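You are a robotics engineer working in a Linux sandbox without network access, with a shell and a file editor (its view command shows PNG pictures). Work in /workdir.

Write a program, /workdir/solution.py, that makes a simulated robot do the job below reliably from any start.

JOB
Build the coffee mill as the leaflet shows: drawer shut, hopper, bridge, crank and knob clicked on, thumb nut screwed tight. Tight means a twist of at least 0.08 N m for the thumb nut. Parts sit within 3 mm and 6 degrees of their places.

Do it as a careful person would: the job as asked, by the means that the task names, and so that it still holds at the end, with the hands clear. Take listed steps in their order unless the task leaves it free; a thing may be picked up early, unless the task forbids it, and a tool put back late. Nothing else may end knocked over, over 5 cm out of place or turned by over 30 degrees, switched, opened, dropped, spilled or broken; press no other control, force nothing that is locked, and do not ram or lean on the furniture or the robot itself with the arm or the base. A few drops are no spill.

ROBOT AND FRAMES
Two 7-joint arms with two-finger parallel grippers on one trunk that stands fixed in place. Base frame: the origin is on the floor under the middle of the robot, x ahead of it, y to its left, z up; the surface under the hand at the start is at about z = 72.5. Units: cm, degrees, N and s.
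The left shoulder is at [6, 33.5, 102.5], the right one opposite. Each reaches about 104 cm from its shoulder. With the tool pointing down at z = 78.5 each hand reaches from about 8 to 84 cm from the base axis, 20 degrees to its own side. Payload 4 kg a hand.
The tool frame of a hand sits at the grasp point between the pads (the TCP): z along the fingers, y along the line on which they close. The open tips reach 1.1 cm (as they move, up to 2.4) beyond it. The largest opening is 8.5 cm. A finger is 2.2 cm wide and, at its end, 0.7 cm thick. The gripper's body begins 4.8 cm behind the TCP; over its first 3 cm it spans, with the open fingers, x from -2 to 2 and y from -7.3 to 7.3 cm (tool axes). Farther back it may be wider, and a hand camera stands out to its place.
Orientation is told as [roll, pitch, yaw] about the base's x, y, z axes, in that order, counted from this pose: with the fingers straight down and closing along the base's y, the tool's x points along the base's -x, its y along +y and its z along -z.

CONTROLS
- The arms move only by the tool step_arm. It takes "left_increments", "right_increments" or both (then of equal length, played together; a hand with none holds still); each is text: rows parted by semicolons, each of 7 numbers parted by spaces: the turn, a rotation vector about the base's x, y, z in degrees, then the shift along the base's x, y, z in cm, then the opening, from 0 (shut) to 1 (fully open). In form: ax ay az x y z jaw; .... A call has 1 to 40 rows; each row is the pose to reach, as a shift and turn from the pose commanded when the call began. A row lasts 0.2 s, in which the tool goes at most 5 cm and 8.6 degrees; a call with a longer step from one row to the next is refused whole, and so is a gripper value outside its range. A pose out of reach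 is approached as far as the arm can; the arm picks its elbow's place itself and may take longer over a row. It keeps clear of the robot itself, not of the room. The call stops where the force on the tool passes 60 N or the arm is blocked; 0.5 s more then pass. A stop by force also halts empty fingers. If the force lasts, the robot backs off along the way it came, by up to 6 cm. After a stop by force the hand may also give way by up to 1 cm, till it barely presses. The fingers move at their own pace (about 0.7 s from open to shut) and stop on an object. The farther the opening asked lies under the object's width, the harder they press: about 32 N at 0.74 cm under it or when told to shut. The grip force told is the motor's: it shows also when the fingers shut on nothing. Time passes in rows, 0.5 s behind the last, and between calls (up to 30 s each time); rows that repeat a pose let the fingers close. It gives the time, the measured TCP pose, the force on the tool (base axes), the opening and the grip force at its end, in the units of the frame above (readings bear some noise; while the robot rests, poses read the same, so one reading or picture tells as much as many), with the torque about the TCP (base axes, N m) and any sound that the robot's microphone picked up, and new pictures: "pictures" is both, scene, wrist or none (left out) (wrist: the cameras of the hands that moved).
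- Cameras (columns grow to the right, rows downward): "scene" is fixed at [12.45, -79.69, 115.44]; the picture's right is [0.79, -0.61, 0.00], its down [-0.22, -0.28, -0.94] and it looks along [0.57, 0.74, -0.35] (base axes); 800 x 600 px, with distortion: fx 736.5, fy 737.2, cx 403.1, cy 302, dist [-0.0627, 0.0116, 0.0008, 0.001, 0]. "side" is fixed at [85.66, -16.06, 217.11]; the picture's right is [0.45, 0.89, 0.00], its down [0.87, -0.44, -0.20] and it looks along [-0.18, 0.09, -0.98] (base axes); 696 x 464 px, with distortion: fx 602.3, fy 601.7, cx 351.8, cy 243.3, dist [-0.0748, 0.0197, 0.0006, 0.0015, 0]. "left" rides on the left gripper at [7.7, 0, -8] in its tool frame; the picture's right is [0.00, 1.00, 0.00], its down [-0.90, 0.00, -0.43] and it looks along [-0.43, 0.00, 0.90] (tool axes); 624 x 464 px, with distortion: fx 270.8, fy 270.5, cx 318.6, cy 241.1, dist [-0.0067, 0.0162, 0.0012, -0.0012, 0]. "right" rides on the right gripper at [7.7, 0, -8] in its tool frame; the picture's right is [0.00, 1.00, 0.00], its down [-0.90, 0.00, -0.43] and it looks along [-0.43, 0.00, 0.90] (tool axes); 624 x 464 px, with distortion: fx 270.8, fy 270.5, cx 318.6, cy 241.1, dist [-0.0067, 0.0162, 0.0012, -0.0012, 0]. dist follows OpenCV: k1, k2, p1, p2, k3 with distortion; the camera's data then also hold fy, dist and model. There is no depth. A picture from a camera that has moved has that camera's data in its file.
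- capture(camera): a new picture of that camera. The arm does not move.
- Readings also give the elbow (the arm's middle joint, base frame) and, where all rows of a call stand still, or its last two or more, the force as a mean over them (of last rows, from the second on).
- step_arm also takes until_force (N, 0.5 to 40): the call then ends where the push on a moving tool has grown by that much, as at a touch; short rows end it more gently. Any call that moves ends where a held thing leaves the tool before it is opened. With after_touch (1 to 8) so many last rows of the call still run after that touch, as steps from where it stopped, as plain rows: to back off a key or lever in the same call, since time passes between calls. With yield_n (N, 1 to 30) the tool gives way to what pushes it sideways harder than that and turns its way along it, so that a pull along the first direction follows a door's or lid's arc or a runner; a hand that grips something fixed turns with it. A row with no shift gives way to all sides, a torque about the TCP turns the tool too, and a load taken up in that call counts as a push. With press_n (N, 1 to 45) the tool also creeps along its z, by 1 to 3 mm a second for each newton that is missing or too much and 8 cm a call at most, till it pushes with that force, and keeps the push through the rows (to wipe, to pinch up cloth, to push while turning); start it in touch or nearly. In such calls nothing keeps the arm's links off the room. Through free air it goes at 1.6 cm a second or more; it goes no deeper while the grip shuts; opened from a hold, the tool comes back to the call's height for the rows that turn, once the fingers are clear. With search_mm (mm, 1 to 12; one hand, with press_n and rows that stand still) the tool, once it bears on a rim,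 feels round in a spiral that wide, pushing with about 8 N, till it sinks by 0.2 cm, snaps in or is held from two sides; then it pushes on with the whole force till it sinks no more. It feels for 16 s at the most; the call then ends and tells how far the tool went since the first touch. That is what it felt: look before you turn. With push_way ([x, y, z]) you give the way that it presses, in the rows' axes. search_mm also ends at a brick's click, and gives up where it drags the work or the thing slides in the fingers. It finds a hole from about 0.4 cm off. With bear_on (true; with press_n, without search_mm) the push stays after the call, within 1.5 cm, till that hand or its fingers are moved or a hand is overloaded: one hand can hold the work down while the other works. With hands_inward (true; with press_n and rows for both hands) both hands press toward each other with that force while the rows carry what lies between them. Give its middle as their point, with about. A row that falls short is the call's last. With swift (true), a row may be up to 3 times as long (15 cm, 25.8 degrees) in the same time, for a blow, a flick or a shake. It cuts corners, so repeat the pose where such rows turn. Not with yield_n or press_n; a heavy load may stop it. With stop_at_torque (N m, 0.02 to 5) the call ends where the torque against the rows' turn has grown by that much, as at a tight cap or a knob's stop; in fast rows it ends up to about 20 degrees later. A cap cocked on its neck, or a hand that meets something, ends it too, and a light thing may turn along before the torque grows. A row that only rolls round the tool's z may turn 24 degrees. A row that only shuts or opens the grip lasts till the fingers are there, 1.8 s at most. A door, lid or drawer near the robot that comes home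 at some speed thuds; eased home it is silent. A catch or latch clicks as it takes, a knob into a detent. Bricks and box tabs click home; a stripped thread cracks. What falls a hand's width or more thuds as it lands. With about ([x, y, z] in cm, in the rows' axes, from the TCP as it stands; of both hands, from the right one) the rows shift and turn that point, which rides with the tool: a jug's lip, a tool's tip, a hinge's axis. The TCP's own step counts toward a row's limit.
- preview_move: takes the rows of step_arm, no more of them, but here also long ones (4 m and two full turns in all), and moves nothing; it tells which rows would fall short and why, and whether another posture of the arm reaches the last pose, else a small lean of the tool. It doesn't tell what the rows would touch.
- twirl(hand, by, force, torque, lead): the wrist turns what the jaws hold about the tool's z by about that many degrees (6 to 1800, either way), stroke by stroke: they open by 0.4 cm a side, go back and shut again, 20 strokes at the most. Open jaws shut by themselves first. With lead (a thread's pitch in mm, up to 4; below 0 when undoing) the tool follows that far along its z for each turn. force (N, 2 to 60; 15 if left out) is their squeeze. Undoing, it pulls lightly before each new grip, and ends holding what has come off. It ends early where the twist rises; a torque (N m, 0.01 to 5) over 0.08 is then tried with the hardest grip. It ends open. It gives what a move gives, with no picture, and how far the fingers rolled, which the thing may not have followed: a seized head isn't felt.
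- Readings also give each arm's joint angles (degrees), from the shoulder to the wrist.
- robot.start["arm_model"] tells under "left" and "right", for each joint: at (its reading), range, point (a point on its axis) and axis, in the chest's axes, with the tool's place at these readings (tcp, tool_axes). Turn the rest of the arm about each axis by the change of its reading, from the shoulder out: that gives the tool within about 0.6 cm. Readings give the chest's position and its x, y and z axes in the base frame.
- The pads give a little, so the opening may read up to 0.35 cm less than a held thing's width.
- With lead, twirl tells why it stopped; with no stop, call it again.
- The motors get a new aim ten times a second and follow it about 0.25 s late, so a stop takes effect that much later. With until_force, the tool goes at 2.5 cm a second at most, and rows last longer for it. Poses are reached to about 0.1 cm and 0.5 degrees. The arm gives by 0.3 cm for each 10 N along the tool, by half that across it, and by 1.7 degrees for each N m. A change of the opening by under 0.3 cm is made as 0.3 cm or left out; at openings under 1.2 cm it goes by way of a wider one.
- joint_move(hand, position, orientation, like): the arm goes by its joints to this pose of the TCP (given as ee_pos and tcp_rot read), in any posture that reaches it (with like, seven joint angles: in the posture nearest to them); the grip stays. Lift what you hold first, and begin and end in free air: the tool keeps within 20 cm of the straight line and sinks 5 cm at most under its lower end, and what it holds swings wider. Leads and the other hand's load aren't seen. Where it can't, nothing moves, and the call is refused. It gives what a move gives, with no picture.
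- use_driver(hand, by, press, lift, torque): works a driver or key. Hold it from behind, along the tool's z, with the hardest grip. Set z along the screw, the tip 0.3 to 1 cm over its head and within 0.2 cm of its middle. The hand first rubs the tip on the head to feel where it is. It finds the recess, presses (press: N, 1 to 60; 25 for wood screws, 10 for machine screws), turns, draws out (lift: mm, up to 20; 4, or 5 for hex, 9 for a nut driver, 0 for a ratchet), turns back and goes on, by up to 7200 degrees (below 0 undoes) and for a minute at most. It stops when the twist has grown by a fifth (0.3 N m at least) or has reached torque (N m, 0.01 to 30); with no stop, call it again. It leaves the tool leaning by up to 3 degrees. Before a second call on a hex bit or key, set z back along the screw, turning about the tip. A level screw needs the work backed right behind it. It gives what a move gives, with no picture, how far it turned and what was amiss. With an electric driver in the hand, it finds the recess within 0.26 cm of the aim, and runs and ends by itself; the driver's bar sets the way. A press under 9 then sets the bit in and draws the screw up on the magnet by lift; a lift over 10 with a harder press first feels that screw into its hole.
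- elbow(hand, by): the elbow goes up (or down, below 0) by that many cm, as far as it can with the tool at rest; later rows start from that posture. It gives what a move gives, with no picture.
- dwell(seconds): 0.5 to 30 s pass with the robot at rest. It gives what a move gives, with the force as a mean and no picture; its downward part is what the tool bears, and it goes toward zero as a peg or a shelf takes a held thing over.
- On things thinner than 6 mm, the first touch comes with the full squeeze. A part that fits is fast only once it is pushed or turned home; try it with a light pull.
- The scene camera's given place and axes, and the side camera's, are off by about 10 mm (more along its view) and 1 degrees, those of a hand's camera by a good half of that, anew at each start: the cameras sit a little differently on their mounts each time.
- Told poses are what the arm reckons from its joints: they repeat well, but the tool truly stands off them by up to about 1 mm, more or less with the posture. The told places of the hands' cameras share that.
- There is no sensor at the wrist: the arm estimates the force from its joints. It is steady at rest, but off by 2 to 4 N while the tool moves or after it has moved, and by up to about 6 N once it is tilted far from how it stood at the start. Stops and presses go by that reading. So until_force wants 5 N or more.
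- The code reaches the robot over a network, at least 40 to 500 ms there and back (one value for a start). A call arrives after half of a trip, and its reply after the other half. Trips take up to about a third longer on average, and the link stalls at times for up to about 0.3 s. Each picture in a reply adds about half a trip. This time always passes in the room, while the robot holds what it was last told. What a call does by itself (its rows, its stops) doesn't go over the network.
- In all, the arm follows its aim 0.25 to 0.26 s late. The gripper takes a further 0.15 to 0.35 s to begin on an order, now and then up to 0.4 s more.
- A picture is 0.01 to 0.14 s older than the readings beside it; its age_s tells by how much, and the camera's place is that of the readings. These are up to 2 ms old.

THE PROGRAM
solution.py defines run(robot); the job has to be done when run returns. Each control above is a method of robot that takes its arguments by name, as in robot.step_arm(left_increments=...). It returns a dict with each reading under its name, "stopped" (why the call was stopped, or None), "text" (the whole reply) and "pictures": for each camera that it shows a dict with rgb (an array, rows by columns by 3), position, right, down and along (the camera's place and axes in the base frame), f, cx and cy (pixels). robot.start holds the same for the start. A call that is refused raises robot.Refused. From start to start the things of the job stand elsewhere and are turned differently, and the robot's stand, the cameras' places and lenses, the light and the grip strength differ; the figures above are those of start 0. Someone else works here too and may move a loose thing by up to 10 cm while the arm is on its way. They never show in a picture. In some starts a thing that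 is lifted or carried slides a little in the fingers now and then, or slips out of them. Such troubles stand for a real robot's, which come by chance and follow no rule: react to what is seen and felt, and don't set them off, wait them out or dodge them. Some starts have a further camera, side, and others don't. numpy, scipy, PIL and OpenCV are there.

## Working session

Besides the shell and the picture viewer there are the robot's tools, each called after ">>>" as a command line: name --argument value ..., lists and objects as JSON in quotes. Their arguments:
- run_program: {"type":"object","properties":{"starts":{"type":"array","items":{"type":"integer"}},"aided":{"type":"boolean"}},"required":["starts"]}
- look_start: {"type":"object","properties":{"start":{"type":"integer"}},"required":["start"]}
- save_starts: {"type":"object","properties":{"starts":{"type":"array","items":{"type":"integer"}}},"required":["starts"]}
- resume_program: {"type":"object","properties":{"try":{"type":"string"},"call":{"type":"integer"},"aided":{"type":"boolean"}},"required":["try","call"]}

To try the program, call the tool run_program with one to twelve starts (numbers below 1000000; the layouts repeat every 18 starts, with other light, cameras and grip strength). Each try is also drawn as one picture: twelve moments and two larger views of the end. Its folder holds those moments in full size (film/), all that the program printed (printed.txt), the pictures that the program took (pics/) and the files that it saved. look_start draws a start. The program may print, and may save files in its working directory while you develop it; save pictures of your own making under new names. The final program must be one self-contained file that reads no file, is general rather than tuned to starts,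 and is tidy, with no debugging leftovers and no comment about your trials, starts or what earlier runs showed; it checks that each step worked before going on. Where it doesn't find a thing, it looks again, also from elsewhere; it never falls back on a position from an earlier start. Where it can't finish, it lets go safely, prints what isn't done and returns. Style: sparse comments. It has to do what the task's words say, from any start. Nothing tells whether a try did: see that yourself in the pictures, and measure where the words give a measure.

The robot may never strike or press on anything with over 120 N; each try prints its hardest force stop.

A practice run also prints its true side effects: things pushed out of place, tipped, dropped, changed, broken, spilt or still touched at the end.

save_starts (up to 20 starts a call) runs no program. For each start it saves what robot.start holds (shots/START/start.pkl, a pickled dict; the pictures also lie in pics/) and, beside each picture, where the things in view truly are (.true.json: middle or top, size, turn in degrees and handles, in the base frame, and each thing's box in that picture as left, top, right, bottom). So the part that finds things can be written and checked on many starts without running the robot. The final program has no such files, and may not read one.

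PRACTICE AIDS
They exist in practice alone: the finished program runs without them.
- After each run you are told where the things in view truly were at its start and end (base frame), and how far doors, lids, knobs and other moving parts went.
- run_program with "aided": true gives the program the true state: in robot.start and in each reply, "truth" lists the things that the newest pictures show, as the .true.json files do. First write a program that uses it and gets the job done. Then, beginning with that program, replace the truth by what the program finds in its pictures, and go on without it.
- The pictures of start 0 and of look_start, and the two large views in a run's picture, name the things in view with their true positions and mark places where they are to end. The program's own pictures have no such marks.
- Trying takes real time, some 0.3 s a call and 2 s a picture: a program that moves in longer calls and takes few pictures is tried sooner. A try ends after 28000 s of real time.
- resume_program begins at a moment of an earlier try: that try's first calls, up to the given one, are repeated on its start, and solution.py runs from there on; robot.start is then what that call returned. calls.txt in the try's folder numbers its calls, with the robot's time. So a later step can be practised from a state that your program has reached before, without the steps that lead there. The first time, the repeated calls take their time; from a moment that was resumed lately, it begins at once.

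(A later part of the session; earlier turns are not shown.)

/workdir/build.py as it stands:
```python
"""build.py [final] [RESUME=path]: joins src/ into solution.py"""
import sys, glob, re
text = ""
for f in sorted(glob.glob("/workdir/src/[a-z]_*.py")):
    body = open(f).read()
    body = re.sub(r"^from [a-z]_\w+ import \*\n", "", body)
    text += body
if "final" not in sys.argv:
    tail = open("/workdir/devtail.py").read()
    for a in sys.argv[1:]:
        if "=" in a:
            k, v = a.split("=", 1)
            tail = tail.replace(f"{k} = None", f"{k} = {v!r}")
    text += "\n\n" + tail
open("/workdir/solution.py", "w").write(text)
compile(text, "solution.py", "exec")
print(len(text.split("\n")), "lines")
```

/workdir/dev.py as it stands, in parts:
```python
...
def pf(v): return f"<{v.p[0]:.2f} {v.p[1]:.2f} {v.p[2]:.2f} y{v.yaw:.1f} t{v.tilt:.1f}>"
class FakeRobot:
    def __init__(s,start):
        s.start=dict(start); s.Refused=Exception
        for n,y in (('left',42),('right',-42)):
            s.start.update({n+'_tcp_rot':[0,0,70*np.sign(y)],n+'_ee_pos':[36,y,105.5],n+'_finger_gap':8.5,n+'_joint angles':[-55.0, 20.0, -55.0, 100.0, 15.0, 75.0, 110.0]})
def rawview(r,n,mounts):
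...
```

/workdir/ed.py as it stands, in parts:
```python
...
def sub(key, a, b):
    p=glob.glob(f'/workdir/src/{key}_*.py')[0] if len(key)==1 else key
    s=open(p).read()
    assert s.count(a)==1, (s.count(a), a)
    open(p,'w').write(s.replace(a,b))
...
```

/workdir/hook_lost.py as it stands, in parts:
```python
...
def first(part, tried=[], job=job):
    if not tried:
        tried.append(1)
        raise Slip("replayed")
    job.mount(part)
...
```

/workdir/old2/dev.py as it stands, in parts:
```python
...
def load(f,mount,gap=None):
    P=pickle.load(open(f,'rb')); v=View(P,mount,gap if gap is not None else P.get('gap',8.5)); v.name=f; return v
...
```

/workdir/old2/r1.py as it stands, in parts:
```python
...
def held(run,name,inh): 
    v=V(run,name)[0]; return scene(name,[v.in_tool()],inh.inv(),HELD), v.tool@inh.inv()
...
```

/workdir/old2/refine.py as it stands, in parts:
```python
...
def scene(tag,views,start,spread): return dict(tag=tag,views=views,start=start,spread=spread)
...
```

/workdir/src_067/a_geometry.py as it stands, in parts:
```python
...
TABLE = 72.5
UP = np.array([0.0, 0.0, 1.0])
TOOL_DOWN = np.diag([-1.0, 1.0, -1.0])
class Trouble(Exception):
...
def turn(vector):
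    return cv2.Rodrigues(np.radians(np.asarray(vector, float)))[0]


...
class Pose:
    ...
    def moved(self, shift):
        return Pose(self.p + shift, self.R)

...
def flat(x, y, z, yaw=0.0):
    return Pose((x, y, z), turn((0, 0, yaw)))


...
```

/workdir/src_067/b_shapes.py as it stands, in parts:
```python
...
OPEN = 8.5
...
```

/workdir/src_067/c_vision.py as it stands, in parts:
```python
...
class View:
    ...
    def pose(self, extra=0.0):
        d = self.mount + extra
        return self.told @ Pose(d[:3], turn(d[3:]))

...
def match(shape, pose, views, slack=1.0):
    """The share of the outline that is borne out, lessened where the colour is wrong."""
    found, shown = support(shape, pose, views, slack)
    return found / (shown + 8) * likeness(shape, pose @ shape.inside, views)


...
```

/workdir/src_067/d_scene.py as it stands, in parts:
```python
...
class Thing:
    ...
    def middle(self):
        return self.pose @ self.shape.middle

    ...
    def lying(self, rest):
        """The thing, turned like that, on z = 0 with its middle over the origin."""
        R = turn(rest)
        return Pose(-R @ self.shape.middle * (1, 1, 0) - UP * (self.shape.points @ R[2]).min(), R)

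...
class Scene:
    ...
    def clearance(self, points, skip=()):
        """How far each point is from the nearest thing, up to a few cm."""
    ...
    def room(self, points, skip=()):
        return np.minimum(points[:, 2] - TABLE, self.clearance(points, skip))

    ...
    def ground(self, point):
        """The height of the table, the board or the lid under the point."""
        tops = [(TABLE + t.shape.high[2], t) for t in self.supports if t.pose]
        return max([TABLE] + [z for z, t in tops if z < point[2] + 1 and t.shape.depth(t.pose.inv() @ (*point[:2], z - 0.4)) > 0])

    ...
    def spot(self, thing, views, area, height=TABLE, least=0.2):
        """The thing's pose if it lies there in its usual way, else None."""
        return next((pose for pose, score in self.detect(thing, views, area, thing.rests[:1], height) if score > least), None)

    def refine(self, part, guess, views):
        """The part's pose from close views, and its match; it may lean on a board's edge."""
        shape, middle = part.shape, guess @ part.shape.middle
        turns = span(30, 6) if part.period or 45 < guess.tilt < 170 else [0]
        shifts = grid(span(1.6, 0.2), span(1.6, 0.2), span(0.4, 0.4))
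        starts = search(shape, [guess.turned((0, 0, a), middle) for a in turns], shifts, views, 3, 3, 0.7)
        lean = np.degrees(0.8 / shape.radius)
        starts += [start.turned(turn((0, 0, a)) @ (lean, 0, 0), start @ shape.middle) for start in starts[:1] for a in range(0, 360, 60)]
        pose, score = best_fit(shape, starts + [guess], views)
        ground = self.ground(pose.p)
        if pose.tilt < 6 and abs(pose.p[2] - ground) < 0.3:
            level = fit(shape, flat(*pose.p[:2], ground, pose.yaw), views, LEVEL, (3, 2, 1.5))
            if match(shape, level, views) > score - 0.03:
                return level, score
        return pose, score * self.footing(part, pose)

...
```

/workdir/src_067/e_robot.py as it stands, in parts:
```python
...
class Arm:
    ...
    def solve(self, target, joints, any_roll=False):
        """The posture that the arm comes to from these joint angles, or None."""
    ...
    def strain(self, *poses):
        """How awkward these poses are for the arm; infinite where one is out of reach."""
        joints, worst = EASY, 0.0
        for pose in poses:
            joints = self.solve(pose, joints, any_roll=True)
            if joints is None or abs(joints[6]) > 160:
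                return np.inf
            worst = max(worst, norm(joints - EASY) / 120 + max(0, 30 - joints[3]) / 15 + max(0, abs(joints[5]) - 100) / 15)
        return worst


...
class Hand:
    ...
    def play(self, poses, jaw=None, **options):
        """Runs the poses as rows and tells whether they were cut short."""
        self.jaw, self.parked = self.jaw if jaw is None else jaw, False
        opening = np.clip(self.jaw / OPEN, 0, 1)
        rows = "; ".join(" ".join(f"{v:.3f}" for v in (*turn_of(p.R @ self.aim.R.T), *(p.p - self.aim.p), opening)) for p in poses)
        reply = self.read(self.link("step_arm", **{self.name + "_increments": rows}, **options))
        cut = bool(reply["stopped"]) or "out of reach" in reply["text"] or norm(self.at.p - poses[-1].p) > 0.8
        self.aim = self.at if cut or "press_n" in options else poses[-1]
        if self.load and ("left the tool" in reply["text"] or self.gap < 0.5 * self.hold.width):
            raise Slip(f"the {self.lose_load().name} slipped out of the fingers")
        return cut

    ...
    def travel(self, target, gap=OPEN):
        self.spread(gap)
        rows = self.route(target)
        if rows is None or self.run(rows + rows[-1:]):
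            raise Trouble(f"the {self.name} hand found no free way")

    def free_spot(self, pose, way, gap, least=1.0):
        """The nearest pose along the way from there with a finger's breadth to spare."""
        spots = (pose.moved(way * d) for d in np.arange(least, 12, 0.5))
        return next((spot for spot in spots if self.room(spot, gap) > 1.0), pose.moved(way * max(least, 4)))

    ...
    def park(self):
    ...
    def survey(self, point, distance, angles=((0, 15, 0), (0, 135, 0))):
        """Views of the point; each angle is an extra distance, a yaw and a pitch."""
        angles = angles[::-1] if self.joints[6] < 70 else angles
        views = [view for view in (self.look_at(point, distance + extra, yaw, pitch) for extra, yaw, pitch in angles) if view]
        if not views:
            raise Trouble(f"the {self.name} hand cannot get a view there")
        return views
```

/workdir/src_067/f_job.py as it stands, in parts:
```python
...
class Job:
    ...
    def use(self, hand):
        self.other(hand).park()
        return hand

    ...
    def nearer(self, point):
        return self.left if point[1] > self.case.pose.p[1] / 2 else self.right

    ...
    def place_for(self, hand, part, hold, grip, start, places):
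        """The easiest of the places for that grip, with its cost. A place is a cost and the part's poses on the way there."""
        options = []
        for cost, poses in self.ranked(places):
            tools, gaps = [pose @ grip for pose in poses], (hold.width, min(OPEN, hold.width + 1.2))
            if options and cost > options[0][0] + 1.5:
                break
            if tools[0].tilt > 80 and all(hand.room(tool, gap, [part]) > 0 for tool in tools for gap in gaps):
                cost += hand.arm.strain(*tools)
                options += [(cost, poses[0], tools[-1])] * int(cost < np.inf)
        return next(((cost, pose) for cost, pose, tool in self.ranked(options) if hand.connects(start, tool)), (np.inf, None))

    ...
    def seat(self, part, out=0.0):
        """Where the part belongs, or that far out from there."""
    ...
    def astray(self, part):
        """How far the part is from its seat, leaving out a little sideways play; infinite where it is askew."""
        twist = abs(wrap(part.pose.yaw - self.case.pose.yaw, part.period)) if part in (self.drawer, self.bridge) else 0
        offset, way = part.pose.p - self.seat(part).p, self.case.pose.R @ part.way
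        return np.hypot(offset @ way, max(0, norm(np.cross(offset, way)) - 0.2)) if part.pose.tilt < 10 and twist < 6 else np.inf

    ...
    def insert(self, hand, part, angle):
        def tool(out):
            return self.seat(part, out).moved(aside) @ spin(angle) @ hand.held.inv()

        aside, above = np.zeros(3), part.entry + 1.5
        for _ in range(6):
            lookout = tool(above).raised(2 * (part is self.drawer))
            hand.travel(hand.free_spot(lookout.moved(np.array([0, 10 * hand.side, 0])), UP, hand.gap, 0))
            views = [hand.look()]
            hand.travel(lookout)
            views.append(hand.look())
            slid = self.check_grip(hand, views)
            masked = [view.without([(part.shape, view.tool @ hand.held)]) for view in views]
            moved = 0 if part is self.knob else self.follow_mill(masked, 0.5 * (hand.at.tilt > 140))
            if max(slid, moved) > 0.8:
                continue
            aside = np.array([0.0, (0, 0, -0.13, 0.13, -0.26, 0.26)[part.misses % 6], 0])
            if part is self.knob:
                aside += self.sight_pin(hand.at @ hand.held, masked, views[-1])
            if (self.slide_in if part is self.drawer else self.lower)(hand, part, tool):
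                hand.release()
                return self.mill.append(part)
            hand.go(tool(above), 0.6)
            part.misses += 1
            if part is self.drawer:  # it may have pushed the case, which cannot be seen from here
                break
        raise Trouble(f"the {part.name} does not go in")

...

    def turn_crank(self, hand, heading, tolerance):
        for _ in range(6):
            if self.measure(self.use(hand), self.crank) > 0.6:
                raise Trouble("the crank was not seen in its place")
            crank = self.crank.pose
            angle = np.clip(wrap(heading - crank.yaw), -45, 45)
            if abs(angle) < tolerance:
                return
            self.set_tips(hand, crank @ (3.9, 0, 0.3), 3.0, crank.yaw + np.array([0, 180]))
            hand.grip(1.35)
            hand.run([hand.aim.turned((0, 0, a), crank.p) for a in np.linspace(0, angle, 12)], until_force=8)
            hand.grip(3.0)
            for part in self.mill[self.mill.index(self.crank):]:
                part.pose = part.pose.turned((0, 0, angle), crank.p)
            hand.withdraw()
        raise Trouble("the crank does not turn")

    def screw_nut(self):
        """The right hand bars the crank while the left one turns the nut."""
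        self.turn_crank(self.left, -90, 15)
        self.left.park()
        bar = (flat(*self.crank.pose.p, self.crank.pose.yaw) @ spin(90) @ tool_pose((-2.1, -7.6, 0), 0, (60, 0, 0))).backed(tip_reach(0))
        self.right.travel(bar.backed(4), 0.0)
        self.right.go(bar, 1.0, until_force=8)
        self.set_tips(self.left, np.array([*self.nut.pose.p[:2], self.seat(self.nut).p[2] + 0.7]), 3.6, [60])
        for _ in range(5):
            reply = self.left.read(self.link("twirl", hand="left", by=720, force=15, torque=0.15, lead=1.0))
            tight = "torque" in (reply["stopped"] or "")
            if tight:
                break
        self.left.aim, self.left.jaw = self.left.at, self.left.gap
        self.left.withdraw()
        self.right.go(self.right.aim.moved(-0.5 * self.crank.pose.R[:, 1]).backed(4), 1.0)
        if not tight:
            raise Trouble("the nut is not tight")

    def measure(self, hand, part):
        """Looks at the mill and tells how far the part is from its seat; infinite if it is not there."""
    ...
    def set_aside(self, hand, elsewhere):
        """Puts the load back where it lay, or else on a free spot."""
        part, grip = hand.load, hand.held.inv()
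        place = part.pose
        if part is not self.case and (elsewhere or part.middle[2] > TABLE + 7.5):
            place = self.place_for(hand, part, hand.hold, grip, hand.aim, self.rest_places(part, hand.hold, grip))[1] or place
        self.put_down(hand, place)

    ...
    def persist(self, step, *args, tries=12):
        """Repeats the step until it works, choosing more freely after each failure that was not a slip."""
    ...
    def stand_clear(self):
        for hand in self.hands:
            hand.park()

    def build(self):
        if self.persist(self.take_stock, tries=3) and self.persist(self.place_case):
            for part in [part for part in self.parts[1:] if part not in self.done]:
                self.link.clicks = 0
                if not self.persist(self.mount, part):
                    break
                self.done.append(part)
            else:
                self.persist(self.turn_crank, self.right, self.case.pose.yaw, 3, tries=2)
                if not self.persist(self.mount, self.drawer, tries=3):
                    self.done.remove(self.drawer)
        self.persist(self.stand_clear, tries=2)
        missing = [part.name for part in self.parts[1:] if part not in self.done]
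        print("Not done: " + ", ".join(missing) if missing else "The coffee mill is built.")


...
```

```bash
cd /workdir && python - <<'E'
from ed import *
sub('f','moved = 0 if part is self.knob else self.follow_mill','moved = 0 if part in (self.drawer, self.knob) else self.follow_mill')
sub('d','''        ground = self.ground(pose.p)
        if pose.tilt < 6 and''','''        ground = self.ground(pose @ shape.middle)
        if pose.tilt < 6 and''')
sub('d','            if match(shape, level, views) > score - 0.03:','            if pose.tilt < 1.5 or match(shape, level, views) > score - 0.03:')
sub('f','''        """Puts the load back where it lay, or else on a free spot."""''','''        """Puts the load back where it lay, or else on a free spot; a drawer that has missed may have lain askew."""''')
sub('f','(elsewhere or part.middle[2] > TABLE + 7.5):','(elsewhere or part.middle[2] > TABLE + 7.5 or part is self.drawer and part.misses):')
sub('f','''            if tools[0].tilt > 80 and all(hand.room(tool, gap, [part]) > 0 for tool in tools for gap in gaps):
''','''            fits = self.scene.room(poses[0] @ part.shape.points[::4], [part, *self.mill]).min() > -0.15
            if fits and tools[0].tilt > 80 and all(hand.room(tool, gap, [part]) > 0 for tool in tools for gap in gaps):
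''')
sub('f','''    def turn_crank(self, hand, heading, tolerance):
        for _ in range(6):
            if self.measure(self.use(hand), self.crank) > 0.6:
''','''    def turn_crank(self, heading, tolerance):
        for _ in range(6):
            hand = self.use(self.nearer(self.crank.pose @ (3.9, 0, 0)))
            if self.measure(hand, self.crank) > 0.6:
''')
sub('f','self.turn_crank(self.left, -90, 15)','self.turn_crank(-90, 15)')
sub('f','self.persist(self.turn_crank, self.right, self.case.pose.yaw, 3, tries=2)','self.persist(self.turn_crank, self.case.pose.yaw, 3, tries=2)')
E
grep -n "def screw_nut" -A22 src/f_job.py; for s in 510 511 512 514 515; do grep -h "> lower\|< lower\|< slide_in\|search_mm\|> press_home\|> set_tips\|< measure" runs/067_start$s/log.txt | cut -c1-60 | awk '{printf "%s %s %s | ",$1,$2,$3} END{print ""}' | sed 's/> lower [a-z]* | //g' | cut -c1-900; done
```

```text
532:    def screw_nut(self):
533-        """The right hand bars the crank while the left one turns the nut."""
534-        self.turn_crank(-90, 15)
535-        self.left.park()
536-        bar = (flat(*self.crank.pose.p, self.crank.pose.yaw) @ spin(90) @ tool_pose((-2.1, -7.6, 0), 0, (60, 0, 0))).backed(tip_reach(0))
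537-        self.right.travel(bar.backed(4), 0.0)
538-        self.right.go(bar, 1.0, until_force=8)
539-        self.set_tips(self.left, np.array([*self.nut.pose.p[:2], self.seat(self.nut).p[2] + 0.7]), 3.6, [60])
540-        for _ in range(5):
541-            reply = self.left.read(self.link("twirl", hand="left", by=720, force=15, torque=0.15, lead=1.0))
542-            tight = "torque" in (reply["stopped"] or "")
543-            if tight:
544-                break
545-        self.left.aim, self.left.jaw = self.left.at, self.left.gap
546-        self.left.withdraw()
547-        self.right.go(self.right.aim.moved(-0.5 * self.crank.pose.R[:, 1]).backed(4), 1.0)
548-        if not tight:
549-            raise Trouble("the nut is not tight")
550-
551-    def measure(self, hand, part):
552-        """Looks at the mill and tells how far the part is from its seat; infinite if it is not there."""
553-        angles = ((0, 0, -20), (0, 40, -10)) if part is self.drawer else ((0, 15, 0), (0, 115, 0))
554-        views = hand.survey(self.seat(part) @ (0, 0, part.shape.high[2]), 19, angles)
< slide_in True | < measure 4.49 | > set_tips left | < measure 0.09 | < lower True | < measure 0.00 | < lower True | < measure_lean [<61.66 | < measure 0.00 | < lower True | < measure_lean [<61.81 | < measure 0.20 | > press_home right | > set_tips right | < measure_lean [<61.83 | < measure 0.07 | < lower True | < measure_lean [<61.60 | < measure 0.28 | > press_home left | > set_tips left | < measure_lean [<61.64 | < measure 0.13 | < lower True | < measure_lean [<61.81 | < measure 0.12 | < lower True | < measure 0.27 | > press_home right | > set_tips right | < measure 0.18 | < lower True | < measure 0.60 | < measure 0.08 | > set_tips left | < measure 0.08 | < measure 0.13 | < lower True | < measure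 0.23 | > press_home right | > set_tips right | < measure 0.07 | < measure 0.01 | < measure 0.05 | 
< slide_in True | < measure 5.80 | > set_tips left | < measure 0.11 | < lower True | < measure 0.06 | < lower True | < measure_lean [<61.73 | < measure 0.00 | < lower True | < measure_lean [<61.62 | < measure 0.02 | > press_home right | > set_tips right | < measure_lean [<61.61 | < measure 0.11 | < lower True | < measure_lean [<61.72 | < measure 0.22 | > press_home left | > set_tips left | < measure_lean [<61.74 | < measure 0.09 | < lower True | < measure_lean [<61.63 | < measure 0.04 | < lower True | < measure 0.24 | > press_home right | > set_tips right | < measure 0.08 | < lower True | < measure 0.68 | < measure 0.13 | > set_tips left | < measure 0.07 | < measure 0.10 | < lower True | < measure 0.22 | > press_home right | > set_tips right | < measure 0.10 | < measure 0.10 | < measure 0.05 | 
< slide_in True | < measure 4.60 | > set_tips left | < measure 0.09 | < lower True | < measure 0.06 | < lower True | < measure_lean [<52.74 | < measure 0.00 | < lower True | < measure_lean [<52.70 | < measure 0.19 | > press_home right | > set_tips right | < measure_lean [<52.69 | < measure 0.04 | < lower True | < measure_lean [<52.74 | < measure 0.20 | > press_home left | > set_tips left | < measure_lean [<52.73 | < measure 0.09 | < lower True | < measure_lean [<52.72 | < measure 0.05 | < lower True | < measure 0.25 | > press_home right | > set_tips right | < measure 0.13 | < lower True | < measure 0.64 | < measure 0.12 | > set_tips left | < measure 0.04 | < measure 0.05 | < lower True | < measure 0.23 | > press_home right | > set_tips right | < measure 0.12 | < measure 0.03 | < measure 0.07 | 
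< slide_in False | < slide_in True | < measure 4.42 | > set_tips left | < measure 0.10 | < lower True | < measure 0.00 | < lower True | < measure_lean [<52.82 | < measure 0.00 | < lower True | < measure_lean [<52.86 | < measure 0.09 | > press_home right | > set_tips right | < measure_lean [<52.85 | < measure 0.23 | < lower True | < measure_lean [<52.82 | < measure 0.26 | > press_home left | > set_tips left | < measure_lean [<52.84 | < measure 0.12 | < lower True | < measure_lean [<52.86 | < measure 0.12 | < lower True | < measure 0.18 | > press_home right | > set_tips right | < measure 0.09 | < lower True | < measure 0.66 | < measure 0.15 | > set_tips left | < measure 0.11 | < measure 0.04 | < lower True | < measure 0.19 | > press_home right | > set_tips right | < measure 0.09 | < measure 0.00 | < measure 0.09 | 
< slide_in True | < measure 4.87 | > set_tips left | < measure 0.08 | < lower True | < measure 0.00 | < lower True | < measure_lean [<58.24 | < measure 0.00 | < lower True | < measure_lean [<57.92 | < measure 0.11 | > press_home right | > set_tips right | < measure_lean [<57.92 | < measure 0.02 | < lower True | < measure_lean [<58.23 | < measure 0.22 | > press_home left | > set_tips left | < measure_lean [<58.22 | < measure 0.08 | < lower True | < measure_lean [<57.93 | < measure 0.09 | < lower True | < measure 0.25 | > press_home right | > set_tips right | < measure 0.19 | < lower True | < measure 0.66 | < measure 0.19 | > set_tips left | < measure 0.06 | < measure 0.10 | < lower True | < measure 0.20 | > press_home right | > set_tips right | < measure 0.06 | < measure 0.10 | < measure 0.07 | 
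```

```bash
cd /workdir && python - <<'E'
from ed import *
sub('f','''        self.turn_crank(-90, 15)
        self.left.park()
''','''        self.turn_crank(-90, 15)
        self.stand_clear()
''')
E
cat > mock.py <<'E'
"""Kinematic mock of the whole job with true poses and random disturbances: mock.py seed0 count"""
import sys,io,contextlib,traceback
from dev import *
import f_job,e_robot,d_scene
f_job.fit=lambda shape,pose,*a,**k:pose
f_job.match=lambda *a:1.0
Scene.open_views=lambda s,v,*a:v
class V:
    tool=Pose()
    def without(s,*a): return s
def look(h): return V()
Hand.look=look
class Bot:
    class Refused(Exception): pass
    def __init__(s,start): s.start=FakeRobot(start).start; s.n=0
    def reply(s,h,pose,joints,gap,text=''):
        return {h.name+'_tcp_rot':Rotation.from_matrix(pose.R@TOOL_DOWN).as_euler('xyz',degrees=True),h.name+'_ee_pos':pose.p,h.name+'_finger_gap':gap,h.name+'_joint angles':joints,'stopped':None,'text':text}
    def step_arm(s,left_increments=None,right_increments=None,**o):
        h=s.job.left if left_increments else s.job.right; s.n+=1
        rows=np.array([r.split() for r in (left_increments or right_increments).split(';')],float)
        j,pose,text=h.joints,h.aim,''
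        for i,r in enumerate(rows):
            p=Pose(h.aim.p+r[3:6],turn(r[:3])@h.aim.R); k=h.arm.solve(p,j)
            if k is None: text='out of reach'; s.notes.append(f'reach {h.name} {pf(p)}'); break
            j,pose=k,p
        gap=rows[-1,6]*OPEN
        if s.job.taking: gap=max(gap,s.job.taking)
        if h.load: gap=h.hold.width
        if 'press_n' in o: text='heard a click'
        if h.load and len(rows)>3 and 'until_force' not in o and s.rng.random()<s.slip:
            s.job.drop(h.load,(pose if s.rng.random()<.5 else h.aim)@h.held@h.load.shape.middle); text='left the tool'; gap=0
        return s.reply(h,pose,j,gap,text)
    def joint_move(s,hand,position,orientation,like):
        h=getattr(s.job,hand); p=Pose(position,Rotation.from_euler('xyz',orientation,degrees=True).as_matrix()@TOOL_DOWN)
        like=np.array([-55.0, 20.0, -55.0, 100.0, 15.0, 75.0, 110.0])
        return s.reply(h,p,h.arm.solve(p,like,any_roll=True),h.gap)
    def twirl(s,hand,**o):
        h=s.job.left; s.job.nut.pose=s.job.seat(s.job.nut); s.job.screwed=True
        return {**s.reply(h,h.aim,h.joints,3.2),'stopped':'torque'}
class Mock(Job):
    taking=0; screwed=False
    def take_stock(s): pass
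    def find_front(s,v): pass
    def follow_mill(s,views,trust=1):
        if s.case in s.true: s.case.pose=s.true.pop(s.case)
        return 0.0
    def check_grip(s,h,v): return 0.0
    def sight_pin(s,*a): return np.zeros(3)
    def scatter(s,part,centre,radius,gap,rests):
        sc=s.scene; old=sc.caution; sc.caution=0
        for k in range(500):
            a=s.rng.uniform(0,6.3); p=centre+(radius+k/50)*s.rng.random()**.7*np.array([np.cos(a),np.sin(a),0])
            pose=flat(*p[:2],sc.ground((*p[:2],TABLE+.5)),s.rng.uniform(0,360) if part is not s.case else part.pose.yaw+s.rng.uniform(-20,20))@part.lying(rests[s.rng.integers(len(rests))])
            pts=pose@part.shape.points[::3]
            if sc.room(pts+0.1*UP,[part]).min()>-0.05 and sc.clearance(pts,[part,*sc.boards]).min()>gap and sc.centre()[0]-19<p[0]<sc.centre()[0]+20: break
        sc.caution=old; s.true[part]=pose; s.link.robot.notes.append(f'{part.name} -> {pf(pose)}')
    def drop(s,part,at):
        s.scatter(part,at*(1,1,0),1 if part is s.case else 6,0.05,part.rests[:1] if part in(s.case,s.drawer) else part.rests)
    def guesses(s,part):
        if part in s.true or not part.pose:
            truth=s.true.pop(part,None) or part.last
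            centre=np.clip(truth@part.shape.middle,(30,-55,TABLE),(80,55,TABLE)); s.use(s.nearer(centre)).survey(centre,30,((0,15,12),(0,105,0),(0,195,12)))
            part.pose=truth
        yield part.pose
    def inspect(s,hand,part,guess):
        hand.survey(guess@part.shape.middle,14+1.2*part.shape.radius); return guess,1.0
    def pick(s,hand,part,hold,grip):
        if part not in (s.case,s.spindle) and s.rng.random()<s.move:
            tool=part.pose@grip; s.use(hand).travel(hand.free_spot(tool,-tool.R[:,2],hold.opening,5),hold.opening)
            s.scatter(part,part.middle*(1,1,0),10,2.5,part.rests[:1]); raise Trouble('moved')
        g=hand.grip
        def grip0(gap):
            s.taking=hold.width if gap==0 else 0; g(gap); s.taking=0
        hand.grip=grip0
        try: super().pick(hand,part,hold,grip)
        finally: del hand.grip
    def slide_in(s,hand,part,tool):
        ok=super().slide_in(hand,part,tool)
        if s.rng.random()<0.3:
            c=s.case.pose; s.true[s.case]=flat(*(c@(0,s.rng.uniform(0,4.5),0))[:2],TABLE,c.yaw+s.rng.uniform(-6,6)); return False
        return ok
    def make_room(s,hands,part):
        super().make_room(hands,part)
    def push(s,hand,first,last,gap,force):
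        super().push(hand,first,last,gap,force); s.link.robot.notes.append('push' if gap==0 else 'shove')
        if gap==0: s.current.pose=s.current.pose.moved((last.p-first.p)*0.8)
    def mount(s,part): s.current=part; super().mount(part)
    def measure(s,hand,part):
        angles=((0,0,-20),(0,40,-10)) if part is s.drawer else ((0,15,0),(0,115,0))
        hand.survey(s.seat(part)@(0,0,part.shape.high[2]),19,angles)
        if part is s.drawer: return s.astray(part)
        part.pose=flat(*s.seat(part).p,part.pose.yaw)
        return 0.6*(part is s.nut and not s.screwed)
states=sorted(glob.glob('/workdir/runs/0[4-9]*/state_drawer.pkl'))
states=[f for f in states if len(pickle.load(open(f,'rb'))['poses'])==17 and 'mill' in pickle.load(open(f,'rb'))]
seed0,count=int(sys.argv[1]),int(sys.argv[2])
for seed in range(seed0,seed0+count):
    rng=np.random.default_rng(seed); f=states[rng.integers(len(states))] if len(sys.argv)<4 or sys.argv[3]=='v' else sys.argv[3]; st=pickle.load(open(f,'rb'))
    bot=Bot(st['start']); job=Mock(bot); bot.job=job; bot.rng=job.rng=rng; bot.notes=[]; job.true={}; bot.slip=0.06; job.move=0.12
    for t,p in zip(job.scene.things,st['poses']): t.pose=p and Pose(*p)
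    if any(p.pose is None for p in job.parts): continue
    for p in job.parts[1:]:
        if p is not job.spindle and p.pose.tilt<8: p.pose=flat(*p.pose.p[:2],job.scene.ground(p.middle),p.pose.yaw)
    for h in job.hands: h.aim=h.at; h.joints=h.arm.solve(h.aim,h.joints,any_roll=True); h.parked=True
    out=io.StringIO(); t0=time.process_time()
    with contextlib.redirect_stdout(out):
        try: job.build()
        except Exception: print(traceback.format_exc())
    L=[l for l in out.getvalue().strip().split('\n')]
    odd=[l for l in L if not any(w in l for w in ('slipped','moved','drawer does not go','is built'))]
    print(seed,f.split('/')[3],'OK' if 'is built' in L[-1] else 'FAIL',len(L)-1,round(time.process_time()-t0),{l[9:] if l.startswith('Tr') else l:odd.count(l) for l in odd},[n for n in bot.notes if n[:4] in('push','shov','reac')][:4],flush=True)
    if 'is built' not in L[-1] or len(odd)>2: print('    ',pf(job.case.pose),[n for n in bot.notes if '->' in n][-3:],flush=True)
E
OMP_NUM_THREADS=1 timeout 200 python mock.py 0 3
```

```text
0 060_start409 FAIL 12 6 {'the case cannot be taken.': 12, 'Not done: drawer, ring, spindle, hopper, bridge, collar, crank, nut, knob': 1} []
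     <54.54 0.98 72.50 y-89.8 t0.0> []
1 052_start219 OK 2 33 {} ['push']/workdir/src/e_robot.py:71: UserWarning: Gimbal lock detected. Setting third angle to zero since it is not possible to uniquely determine all angles.
  reply = getattr(self.robot, control)(**arguments)
```

```bash
cd /workdir && sed -i "s/ and 'mill' in pickle.load(open(f,'rb'))\]/ and pickle.load(open(f,'rb')).get('mill')==['case']]/; s/^import f_job,e_robot,d_scene/import f_job,e_robot,d_scene,warnings; warnings.simplefilter('ignore')/" mock.py && python build.py && cp -r src src_068 && (OMP_NUM_THREADS=1 nohup nice -n 15 python mock.py 0 200 > mock1.txt 2>&1 &)
```

```text
1837 lines
```

>>> run_program --starts '[516,517,518,519,520,521]'

```text
start 516: the program ran to its end; ended at 1046 s after 414 calls; force stops 0; side effects: none; picture: runs/068_start516/film.png
truly, at the start (base frame, cm): coffee mill case middle [60.9, 13.0, 76.6], turned 88.0 degrees; grounds drawer middle [43.7, 30.9, 75.5], turned 59.0 degrees; burr ring middle [46.6, 43.1, 74.8], turned 162.0 degrees; burr spindle middle [59.2, 30.4, 79.1], turned -88.0 degrees; notched collar middle [48.5, -27.9, 72.9], turned -90.0 degrees; bean hopper middle [63.9, -5.1, 75.3], turned 176.0 degrees; bearing bridge middle [62.7, 43.7, 74.0], turned 0.0 degrees; mill crank middle [52.9, -12.0, 74.4], turned 159.0 degrees; thumb nut middle [54.9, -22.3, 74.2], turned 134.0 degrees; crank knob middle [43.8, -10.9, 74.5], turned 119.0 degrees; green prep board middle [51.9, -12.6, 72.9], turned -99.0 degrees; cream prep board middle [49.0, 35.6, 73.4], turned -88.0 degrees; yellow beaker middle [63.5, -40.0, 76.9], turned -90.0 degrees; green beaker middle [73.0, -35.5, 76.9], turned -90.0 degrees
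truly, at the end (base frame, cm): coffee mill case middle [51.2, 8.3, 76.6], turned -90.0 degrees; grounds drawer middle [48.5, 8.2, 75.9], turned -90.0 degrees; burr ring middle [50.9, 8.3, 80.2], turned -176.0 degrees; burr spindle middle [50.9, 8.3, 83.5], turned -38.0 degrees; notched collar middle [50.9, 8.3, 86.5], turned -16.0 degrees; bean hopper middle [50.9, 8.3, 82.7], turned -112.0 degrees; bearing bridge middle [50.9, 8.3, 85.1], turned -90.0 degrees; mill crank middle [50.9, 4.4, 88.0], turned -91.0 degrees; thumb nut middle [50.9, 8.2, 89.1], turned 121.0 degrees; crank knob middle [50.8, 0.4, 89.6], turned -57.0 degrees; cream prep board middle [49.0, 35.6, 73.4], turned -88.0 degrees; yellow beaker middle [63.5, -40.0, 76.9], turned -90.0 degrees; yellow beaker lid middle [62.5, -50.5, 73.5], turned -90.0 degrees
Trouble: the drawer has moved.
The coffee mill is built.
calls 414 t 1045.6 cpu 102

start 517: the program ran to its end; ended at 1183 s after 495 calls; force stops 0; side effects: none; picture: runs/068_start517/film.png
truly, at the start (base frame, cm): coffee mill case middle [54.4, 0.1, 76.6], turned 22.0 degrees; grounds drawer middle [47.4, 20.5, 75.5], turned -100.0 degrees; burr ring middle [56.4, 37.1, 74.8], turned -71.0 degrees; burr spindle middle [57.0, 23.4, 79.1], turned -86.0 degrees; notched collar middle [62.7, -32.8, 73.4], turned 109.0 degrees; bean hopper middle [59.5, -16.3, 75.3], turned -34.0 degrees; bearing bridge middle [47.5, 35.5, 74.0], turned 116.0 degrees; mill crank middle [38.5, -36.0, 74.1], turned -99.0 degrees; thumb nut middle [38.2, -14.1, 74.2], turned -152.0 degrees; crank knob middle [57.0, -35.6, 73.7], turned -87.0 degrees; green prep board middle [46.0, -23.2, 72.9], turned -86.0 degrees;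 cream prep board middle [46.7, 28.2, 73.4], turned -86.0 degrees; coffee mill leaflet middle [82.5, -8.3, 85.8], turned -93.0 degrees; green beaker middle [68.0, -45.5, 76.9], turned -90.0 degrees; yellow beaker middle [58.5, -50.0, 76.9], turned -90.0 degrees
truly, at the end (base frame, cm): coffee mill case middle [49.9, 0.9, 76.6], turned -90.0 degrees; grounds drawer middle [47.2, 1.0, 75.9], turned -90.0 degrees; burr ring middle [49.7, 0.9, 80.2], turned -51.0 degrees; burr spindle middle [49.6, 0.9, 83.5], turned -30.0 degrees; notched collar middle [49.6, 0.9, 86.5], turned 111.0 degrees; bean hopper middle [49.6, 0.9, 82.7], turned -58.0 degrees; bearing bridge middle [49.6, 0.9, 85.1], turned 90.0 degrees; mill crank middle [49.5, -3.0, 88.0], turned -92.0 degrees; thumb nut middle [49.6, 0.8, 89.1], turned 162.0 degrees; crank knob middle [49.4, -7.0, 89.6], turned -127.0 degrees; cream prep board middle [46.7, 28.2, 73.4], turned -86.0 degrees; yellow beaker middle [58.5, -50.0, 76.9], turned -90.0 degrees; green prep board middle [46.0, -23.2, 72.9], turned -86.0 degrees; yellow beaker lid middle [57.5, -60.5, 73.5], turned -90.0 degrees; green beaker middle [68.0, -45.5, 76.9], turned -90.0 degrees
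Trouble: the fingers did not get hold of the collar.
The coffee mill is built.
calls 495 t 1182.4 cpu 151

start 518: the program ran to its end; ended at 990 s after 399 calls; force stops 0; side effects: none; picture: runs/068_start518/film.png
truly, at the start (base frame, cm): coffee mill case middle [61.5, 3.4, 76.6], turned -165.0 degrees; grounds drawer middle [40.5, 15.1, 75.5], turned 73.0 degrees; burr ring middle [49.3, 27.7, 74.8], turned 102.0 degrees; burr spindle middle [61.3, 19.7, 79.1], turned -89.0 degrees; notched collar middle [50.5, -35.9, 73.7], turned 47.0 degrees; bean hopper middle [65.2, -27.9, 75.3], turned -146.0 degrees; bearing bridge middle [66.8, 24.6, 74.0], turned 103.0 degrees; mill crank middle [36.8, -13.0, 73.6], turned 12.0 degrees; thumb nut middle [39.2, -37.3, 73.8], turned 146.0 degrees; crank knob middle [44.1, -26.2, 74.5], turned -105.0 degrees; cream prep board middle [51.2, 24.9, 73.4], turned -89.0 degrees; green prep board middle [55.2, -28.1, 72.9], turned -89.0 degrees; coffee mill leaflet middle [85.0, 7.7, 85.8], turned -91.0 degrees
truly, at the end (base frame, cm): coffee mill case middle [53.5, 0.0, 76.6], turned -90.0 degrees; grounds drawer middle [50.8, 0.0, 75.9], turned -90.0 degrees; burr ring middle [53.2, 0.0, 80.2], turned 145.0 degrees; burr spindle middle [53.2, -0.1, 83.5], turned -42.0 degrees; notched collar middle [53.2, -0.1, 86.5], turned -10.0 degrees; bean hopper middle [53.2, 0.0, 82.7], turned -169.0 degrees; bearing bridge middle [53.2, 0.0, 85.1], turned 90.0 degrees; mill crank middle [53.1, -3.9, 88.0], turned -92.0 degrees; thumb nut middle [53.2, -0.2, 89.1], turned 96.0 degrees; crank knob middle [52.9, -8.0, 89.6], turned -49.0 degrees; cream prep board middle [51.2, 24.9, 73.4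], turned -89.0 degrees; green prep board middle [55.2, -28.1, 72.9], turned -89.0 degrees; yellow beaker middle [63.5, -50.0, 76.9], turned -90.0 degrees
The coffee mill is built.
calls 399 t 989.7 cpu 97

start 519: the program ran to its end; ended at 1107 s after 400 calls; force stops 0; side effects: none; picture: runs/068_start519/film.png
truly, at the start (base frame, cm): coffee mill case middle [73.5, 16.2, 76.6], turned -179.0 degrees; grounds drawer middle [55.6, 24.9, 75.3], turned -102.0 degrees; burr ring middle [74.3, 40.1, 74.8], turned 77.0 degrees; burr spindle middle [72.5, 32.0, 79.1], turned -90.0 degrees; notched collar middle [74.9, -23.7, 73.7], turned -103.0 degrees; bean hopper middle [77.5, -11.1, 75.1], turned 63.0 degrees; bearing bridge middle [49.8, 49.9, 74.0], turned 158.0 degrees; mill crank middle [62.2, -15.5, 74.4], turned 81.0 degrees; thumb nut middle [49.9, -11.3, 74.2], turned -27.0 degrees; crank knob middle [56.7, -22.2, 74.5], turned 37.0 degrees; cream prep board middle [62.5, 37.5, 73.4], turned -90.0 degrees; green prep board middle [62.4, -20.0, 72.9], turned -85.0 degrees
truly, at the end (base frame, cm): coffee mill case middle [61.5, 2.6, 76.6], turned -90.0 degrees; grounds drawer middle [58.8, 2.6, 75.9], turned -90.0 degrees; burr ring middle [61.2, 2.6, 80.2], turned 107.0 degrees; burr spindle middle [61.2, 2.6, 83.5], turned -34.0 degrees; notched collar middle [61.2, 2.6, 86.5], turned -18.0 degrees; bean hopper middle [61.2, 2.6, 82.7], turned 157.0 degrees; bearing bridge middle [61.2, 2.6, 85.1], turned 90.0 degrees; mill crank middle [61.2, -1.3, 88.0], turned -91.0 degrees; thumb nut middle [61.2, 2.5, 89.1], turned 20.0 degrees; crank knob middle [61.1, -5.3, 89.6], turned -43.0 degrees; cream prep board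 middle [62.5, 37.5, 73.4], turned -90.0 degrees
The coffee mill is built.
calls 400 t 1106.5 cpu 107

start 520: the program ran to its end; ended at 1025 s after 430 calls; force stops 0; side effects: none; picture: runs/068_start520/film.png
truly, at the start (base frame, cm): coffee mill case middle [57.5, 10.3, 76.6], turned 160.0 degrees; grounds drawer middle [36.2, 22.0, 75.5], turned 93.0 degrees; burr ring middle [36.8, 42.3, 74.8], turned -44.0 degrees; burr spindle middle [57.1, 27.1, 79.1], turned -87.0 degrees; notched collar middle [46.3, -28.4, 73.7], turned -142.0 degrees; bean hopper middle [61.9, -8.2, 75.1], turned 110.0 degrees; bearing bridge middle [45.5, 35.9, 74.3], turned -110.0 degrees; mill crank middle [63.9, -21.4, 74.1], turned 115.0 degrees; thumb nut middle [33.1, -10.5, 73.9], turned 102.0 degrees; crank knob middle [35.9, -18.2, 74.5], turned -5.0 degrees; green prep board middle [48.3, -19.9, 72.9], turned -93.0 degrees; cream prep board middle [46.9, 32.2, 73.4], turned -87.0 degrees; coffee mill leaflet middle [83.9, 2.0, 85.8], turned -82.0 degrees; green beaker middle [68.0, -40.5, 76.9], turned -90.0 degrees; yellow beaker middle [58.5, -45.0, 76.9], turned -90.0 degrees
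truly, at the end (base frame, cm): coffee mill case middle [48.7, 4.6, 76.6], turned -91.0 degrees; grounds drawer middle [46.0, 4.7, 75.9], turned -91.0 degrees; burr ring middle [48.4, 4.6, 80.2], turned -14.0 degrees; burr spindle middle [48.4, 4.6, 83.5], turned -56.0 degrees; notched collar middle [48.4, 4.6, 86.5], turned -146.0 degrees; bean hopper middle [48.4, 4.6, 82.7], turned 71.0 degrees; bearing bridge middle [48.4, 4.6, 85.1], turned -91.0 degrees; mill crank middle [48.3, 0.7, 88.0], turned -92.0 degrees; thumb nut middle [48.4, 4.5, 89.1], turned 39.0 degrees; crank knob middle [48.1, -3.3, 89.6], turned -35.0 degrees; cream prep board middle [46.9, 32.1, 73.4], turned -87.0 degrees; yellow beaker middle [58.5, -45.0, 76.9], turned -90.0 degrees; yellow beaker lid middle [57.5, -55.5, 73.5], turned -90.0 degrees; green prep board middle [48.3, -19.9, 72.9], turned -93.0 degrees; green beaker middle [68.0, -40.5, 76.9], turned -90.0 degrees; green beaker lid middle [57.5, -65.0, 73.5], turned -90.0 degrees
Trouble: the crank slipped out of the fingers.
The coffee mill is built.
calls 430 t 1025.3 cpu 104

start 521: the program ran to its end; ended at 932 s after 405 calls; force stops 0; side effects: none; picture: runs/068_start521/film.png
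truly, at the start (base frame, cm): coffee mill case middle [52.8, 3.0, 76.6], turned -130.0 degrees; grounds drawer middle [34.9, 24.3, 75.5], turned -70.0 degrees; burr ring middle [32.3, 36.0, 74.5], turned -63.0 degrees; burr spindle middle [58.4, 25.4, 79.1], turned -90.0 degrees; notched collar middle [44.3, -9.0, 73.5], turned 1.0 degrees; bean hopper middle [56.5, -32.1, 75.1], turned 178.0 degrees; bearing bridge middle [62.8, 20.2, 74.0], turned 162.0 degrees; mill crank middle [39.5, -23.1, 74.4], turned 76.0 degrees; thumb nut middle [57.6, -14.8, 74.2], turned 153.0 degrees; crank knob middle [40.9, -33.2, 74.1], turned -113.0 degrees; cream prep board middle [48.4, 30.9, 73.4], turned -90.0 degrees; green prep board middle [47.2, -20.3, 72.9], turned -89.0 degrees
truly, at the end (base frame, cm): coffee mill case middle [53.1, 6.8, 76.6], turned -90.0 degrees; grounds drawer middle [50.4, 6.8, 75.9], turned -90.0 degrees; burr ring middle [52.8, 6.8, 80.2], turned 1.0 degrees; burr spindle middle [52.8, 6.7, 83.5], turned -44.0 degrees; notched collar middle [52.8, 6.8, 86.5], turned 13.0 degrees; bean hopper middle [52.8, 6.8, 82.7], turned -59.0 degrees; bearing bridge middle [52.8, 6.8, 85.1], turned 90.0 degrees; mill crank middle [52.7, 2.9, 88.0], turned -92.0 degrees; thumb nut middle [52.8, 6.7, 89.1], turned 152.0 degrees; crank knob middle [52.6, -1.1, 89.6], turned -32.0 degrees; cream prep board middle [48.4, 30.9, 73.4], turned -90.0 degrees; yellow beaker middle [58.5, -45.0, 76.9], turned -90.0 degrees; green prep board middle [47.2, -20.3, 72.9], turned -89.0 degrees; yellow beaker lid middle [57.5, -55.5, 73.5], turned -90.0 degrees; green beaker middle [68.0, -40.5, 76.9], turned -90.0 degrees; green beaker lid middle [57.5, -65.0, 73.5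], turned -90.0 degrees
The coffee mill is built.
calls 405 t 932.0 cpu 105
```

```bash
cd /workdir && cut -c1-260 mock1.txt; L=runs/068_start517/log.txt; n=$(grep -n "did not get hold" $L | head -1 | cut -d: -f1); sed -n "$((n-28)),$((n+3))p" $L | grep -v ELBOW | cut -c1-170; grep "> pick\|< find\|> put_down\|< inspect.*collar" $L | grep -A1 -B1 collar | cut -c1-150; for s in 516 517 518 519 520 521; do grep -h "< slide_in" -B2 runs/068_start$s/log.txt | grep until | cut -c1-150; done
```

```text
0 057_start317 OK 2 12 {} []
1 052_start218 OK 3 34 {} ['push']
2 057_start317 OK 1 10 {} []
3 057_start310 OK 1 9 {} []
4 054_start231 OK 0 9 {} []
5 054_start228 OK 3 11 {} ['push']
6 051_start205 OK 1 11 {} []
7 067_start513 FAIL 13 506 {'the collar cannot be reached.': 11, 'Not done: collar, crank, nut, knob': 1} []
     <58.89 -6.32 72.50 y-89.9 t0.0> ['ring -> <64.20 21.16 73.30 y168.5 t0.0>', 'collar -> <67.28 -5.62 73.95 y168.7 t90.0>']
8 054_start231 OK 1 11 {} []
9 051_start202 OK 2 26 {} []
  < measure 0.08 pose <49.52 0.85 84.03 y-89.5 t0.1> seat <49.55 0.84 83.95 y-90.0 t0.0> ERR cpu 0.6
< mount  pose <49.52 0.85 84.03 y-89.5 t0.1> cpu 2.9
> recover
< recover   cpu 0.0
STATE collar at call 240
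> mount collar
  > fetch collar
    > find collar
      #241 step_arm left 2  t=494.8 [49.15, 0.71, 101.47] [-0.2, 0.1, 14.9] F [0.3, -0.3, -2.2] gap 8.51 
      #242 joint_move left   t=499.3 [35.96, 41.98, 105.47] [0.0, -0.1, 70.0] F [0.6, -2.4, 0.6] gap 8.51 
      > inspect right collar <62.45 -32.58 72.62 y7.1 t1.5>
        #243 step_arm right 10  t=502.7 [63.1, -32.85, 80.05] [-0.2, 0.0, -14.7] F [1.6, 0.1, -0.5] gap 8.51 
        #244 capture right t=None
        #245 step_arm right 17  t=507.2 [62.13, -33.15, 79.95] [0.1, 0.0, -135.0] F [-1.2, -0.7, 0.0] gap 8.51 
        #246 capture right t=None
        best_fit <62.38 -32.63 73.04 y25.8 t20.4> 0.60
      < inspect [<62.38 -32.63 73.04 y25.8 t20.4> 0.60] pose <62.45 -32.58 72.62 y7.1 t1.5> cpu 0.4
    < find  pose <62.38 -32.63 73.04 y25.8 t20.4> ERR cpu 0.5
    > plan_any [right] collar
      > plan right collar seat_places
      < plan [right collar H2.9 <0.00 0.00 2.56 y0.0 t180.0> <49.47 0.80 86.40 y-10.0 t0.0>] pose <62.38 -32.63 73.04 y25.8 t20.4> cpu 0.3
    < plan_any [[right collar H2.9 <0.00 0.00 2.56 y0.0 t180.0> <49.47 0.80 86.40 y-10.0 t0.0>] seat_places] pose <62.38 -32.63 73.04 y25.8 t20.4> cpu 0.3
    > pick right collar H2.9 <0.00 0.00 2.56 y0.0 t180.0>
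      #247 step_arm right 1  t=509.5 [62.16, -33.14, 79.96] [0.0, 0.0, -134.9] F [-1.2, -1.0, -0.1] gap 4.73 
      #248 step_arm right 16  t=513.4 [65.1, -32.51, 80.05] [-8.6, 18.9, -20.5] F [-0.4, -0.4, -0.1] gap 4.73 
      #249 capture right t=None
      #250 step_arm right 7 [('until_force', 8)] t=516.6 [63.38, -32.66, 75.49] [-8.6, 18.4, -20.6] F [-0.8, -0.3, -0.3] gap 4.73 
      #251 step_arm right 1  t=518.3 [63.4, -32.71, 75.51] [-8.6, 18.3, -20.6] F [-0.9, -0.5, -0.4] gap 0.0 
    ! pick: the fingers did not get hold of the collar
  ! fetch: the fingers did not get hold of the collar
! mount: the fingers did not get hold of the collar
> recover
    < find  pose <62.38 -32.63 73.04 y25.8 t20.4> ERR cpu 0.5
    > pick right collar H2.9 <0.00 0.00 2.56 y0.0 t180.0>
    < find  pose <69.77 -38.37 72.50 y-13.6 t0.0> ERR cpu 2.6
    > pick right collar H2.9 <0.00 0.00 2.56 y0.0 t180.0>
    < find  pose <39.04 -32.00 73.43 y-99.4 t6.5> ERR cpu 4.5
        #112 step_arm left 14 [('until_force', 7)] t=277.3 [42.46, 8.22, 76.44] [-0.1, -0.1, 0.1] F [-1.1, 1.2, -1.4] gap 7.41 
        #100 step_arm left 14 [('until_force', 7)] t=230.9 [41.17, 0.98, 76.41] [0.1, 0.2, -179.9] F [-1.3, 0.6, -2.2] gap 7.39 
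        #102 step_arm left 14 [('until_force', 7)] t=240.6 [44.78, 0.02, 76.44] [-0.1, 0.1, -179.5] F [-1.8, -2.2, 0.0] gap 7.38 
        #97 step_arm left 14 [('until_force', 7)] t=256.1 [52.87, 2.64, 76.4] [-0.2, 0.2, 179.9] F [-0.7, 0.5, -0.9] gap 7.39 
        #103 step_arm left 14 [('until_force', 7)] t=225.3 [39.68, 4.67, 77.94] [0.0, 1.2, -179.8] F [-1.9, 0.4, -3.3] gap 7.39 
        #96 step_arm left 14 [('until_force', 7)] t=199.1 [43.43, 6.83, 76.45] [0.0, -15.1, 179.8] F [0.0, 0.7, 1.0] gap 7.4 STOP stopped in row 14 (l
```

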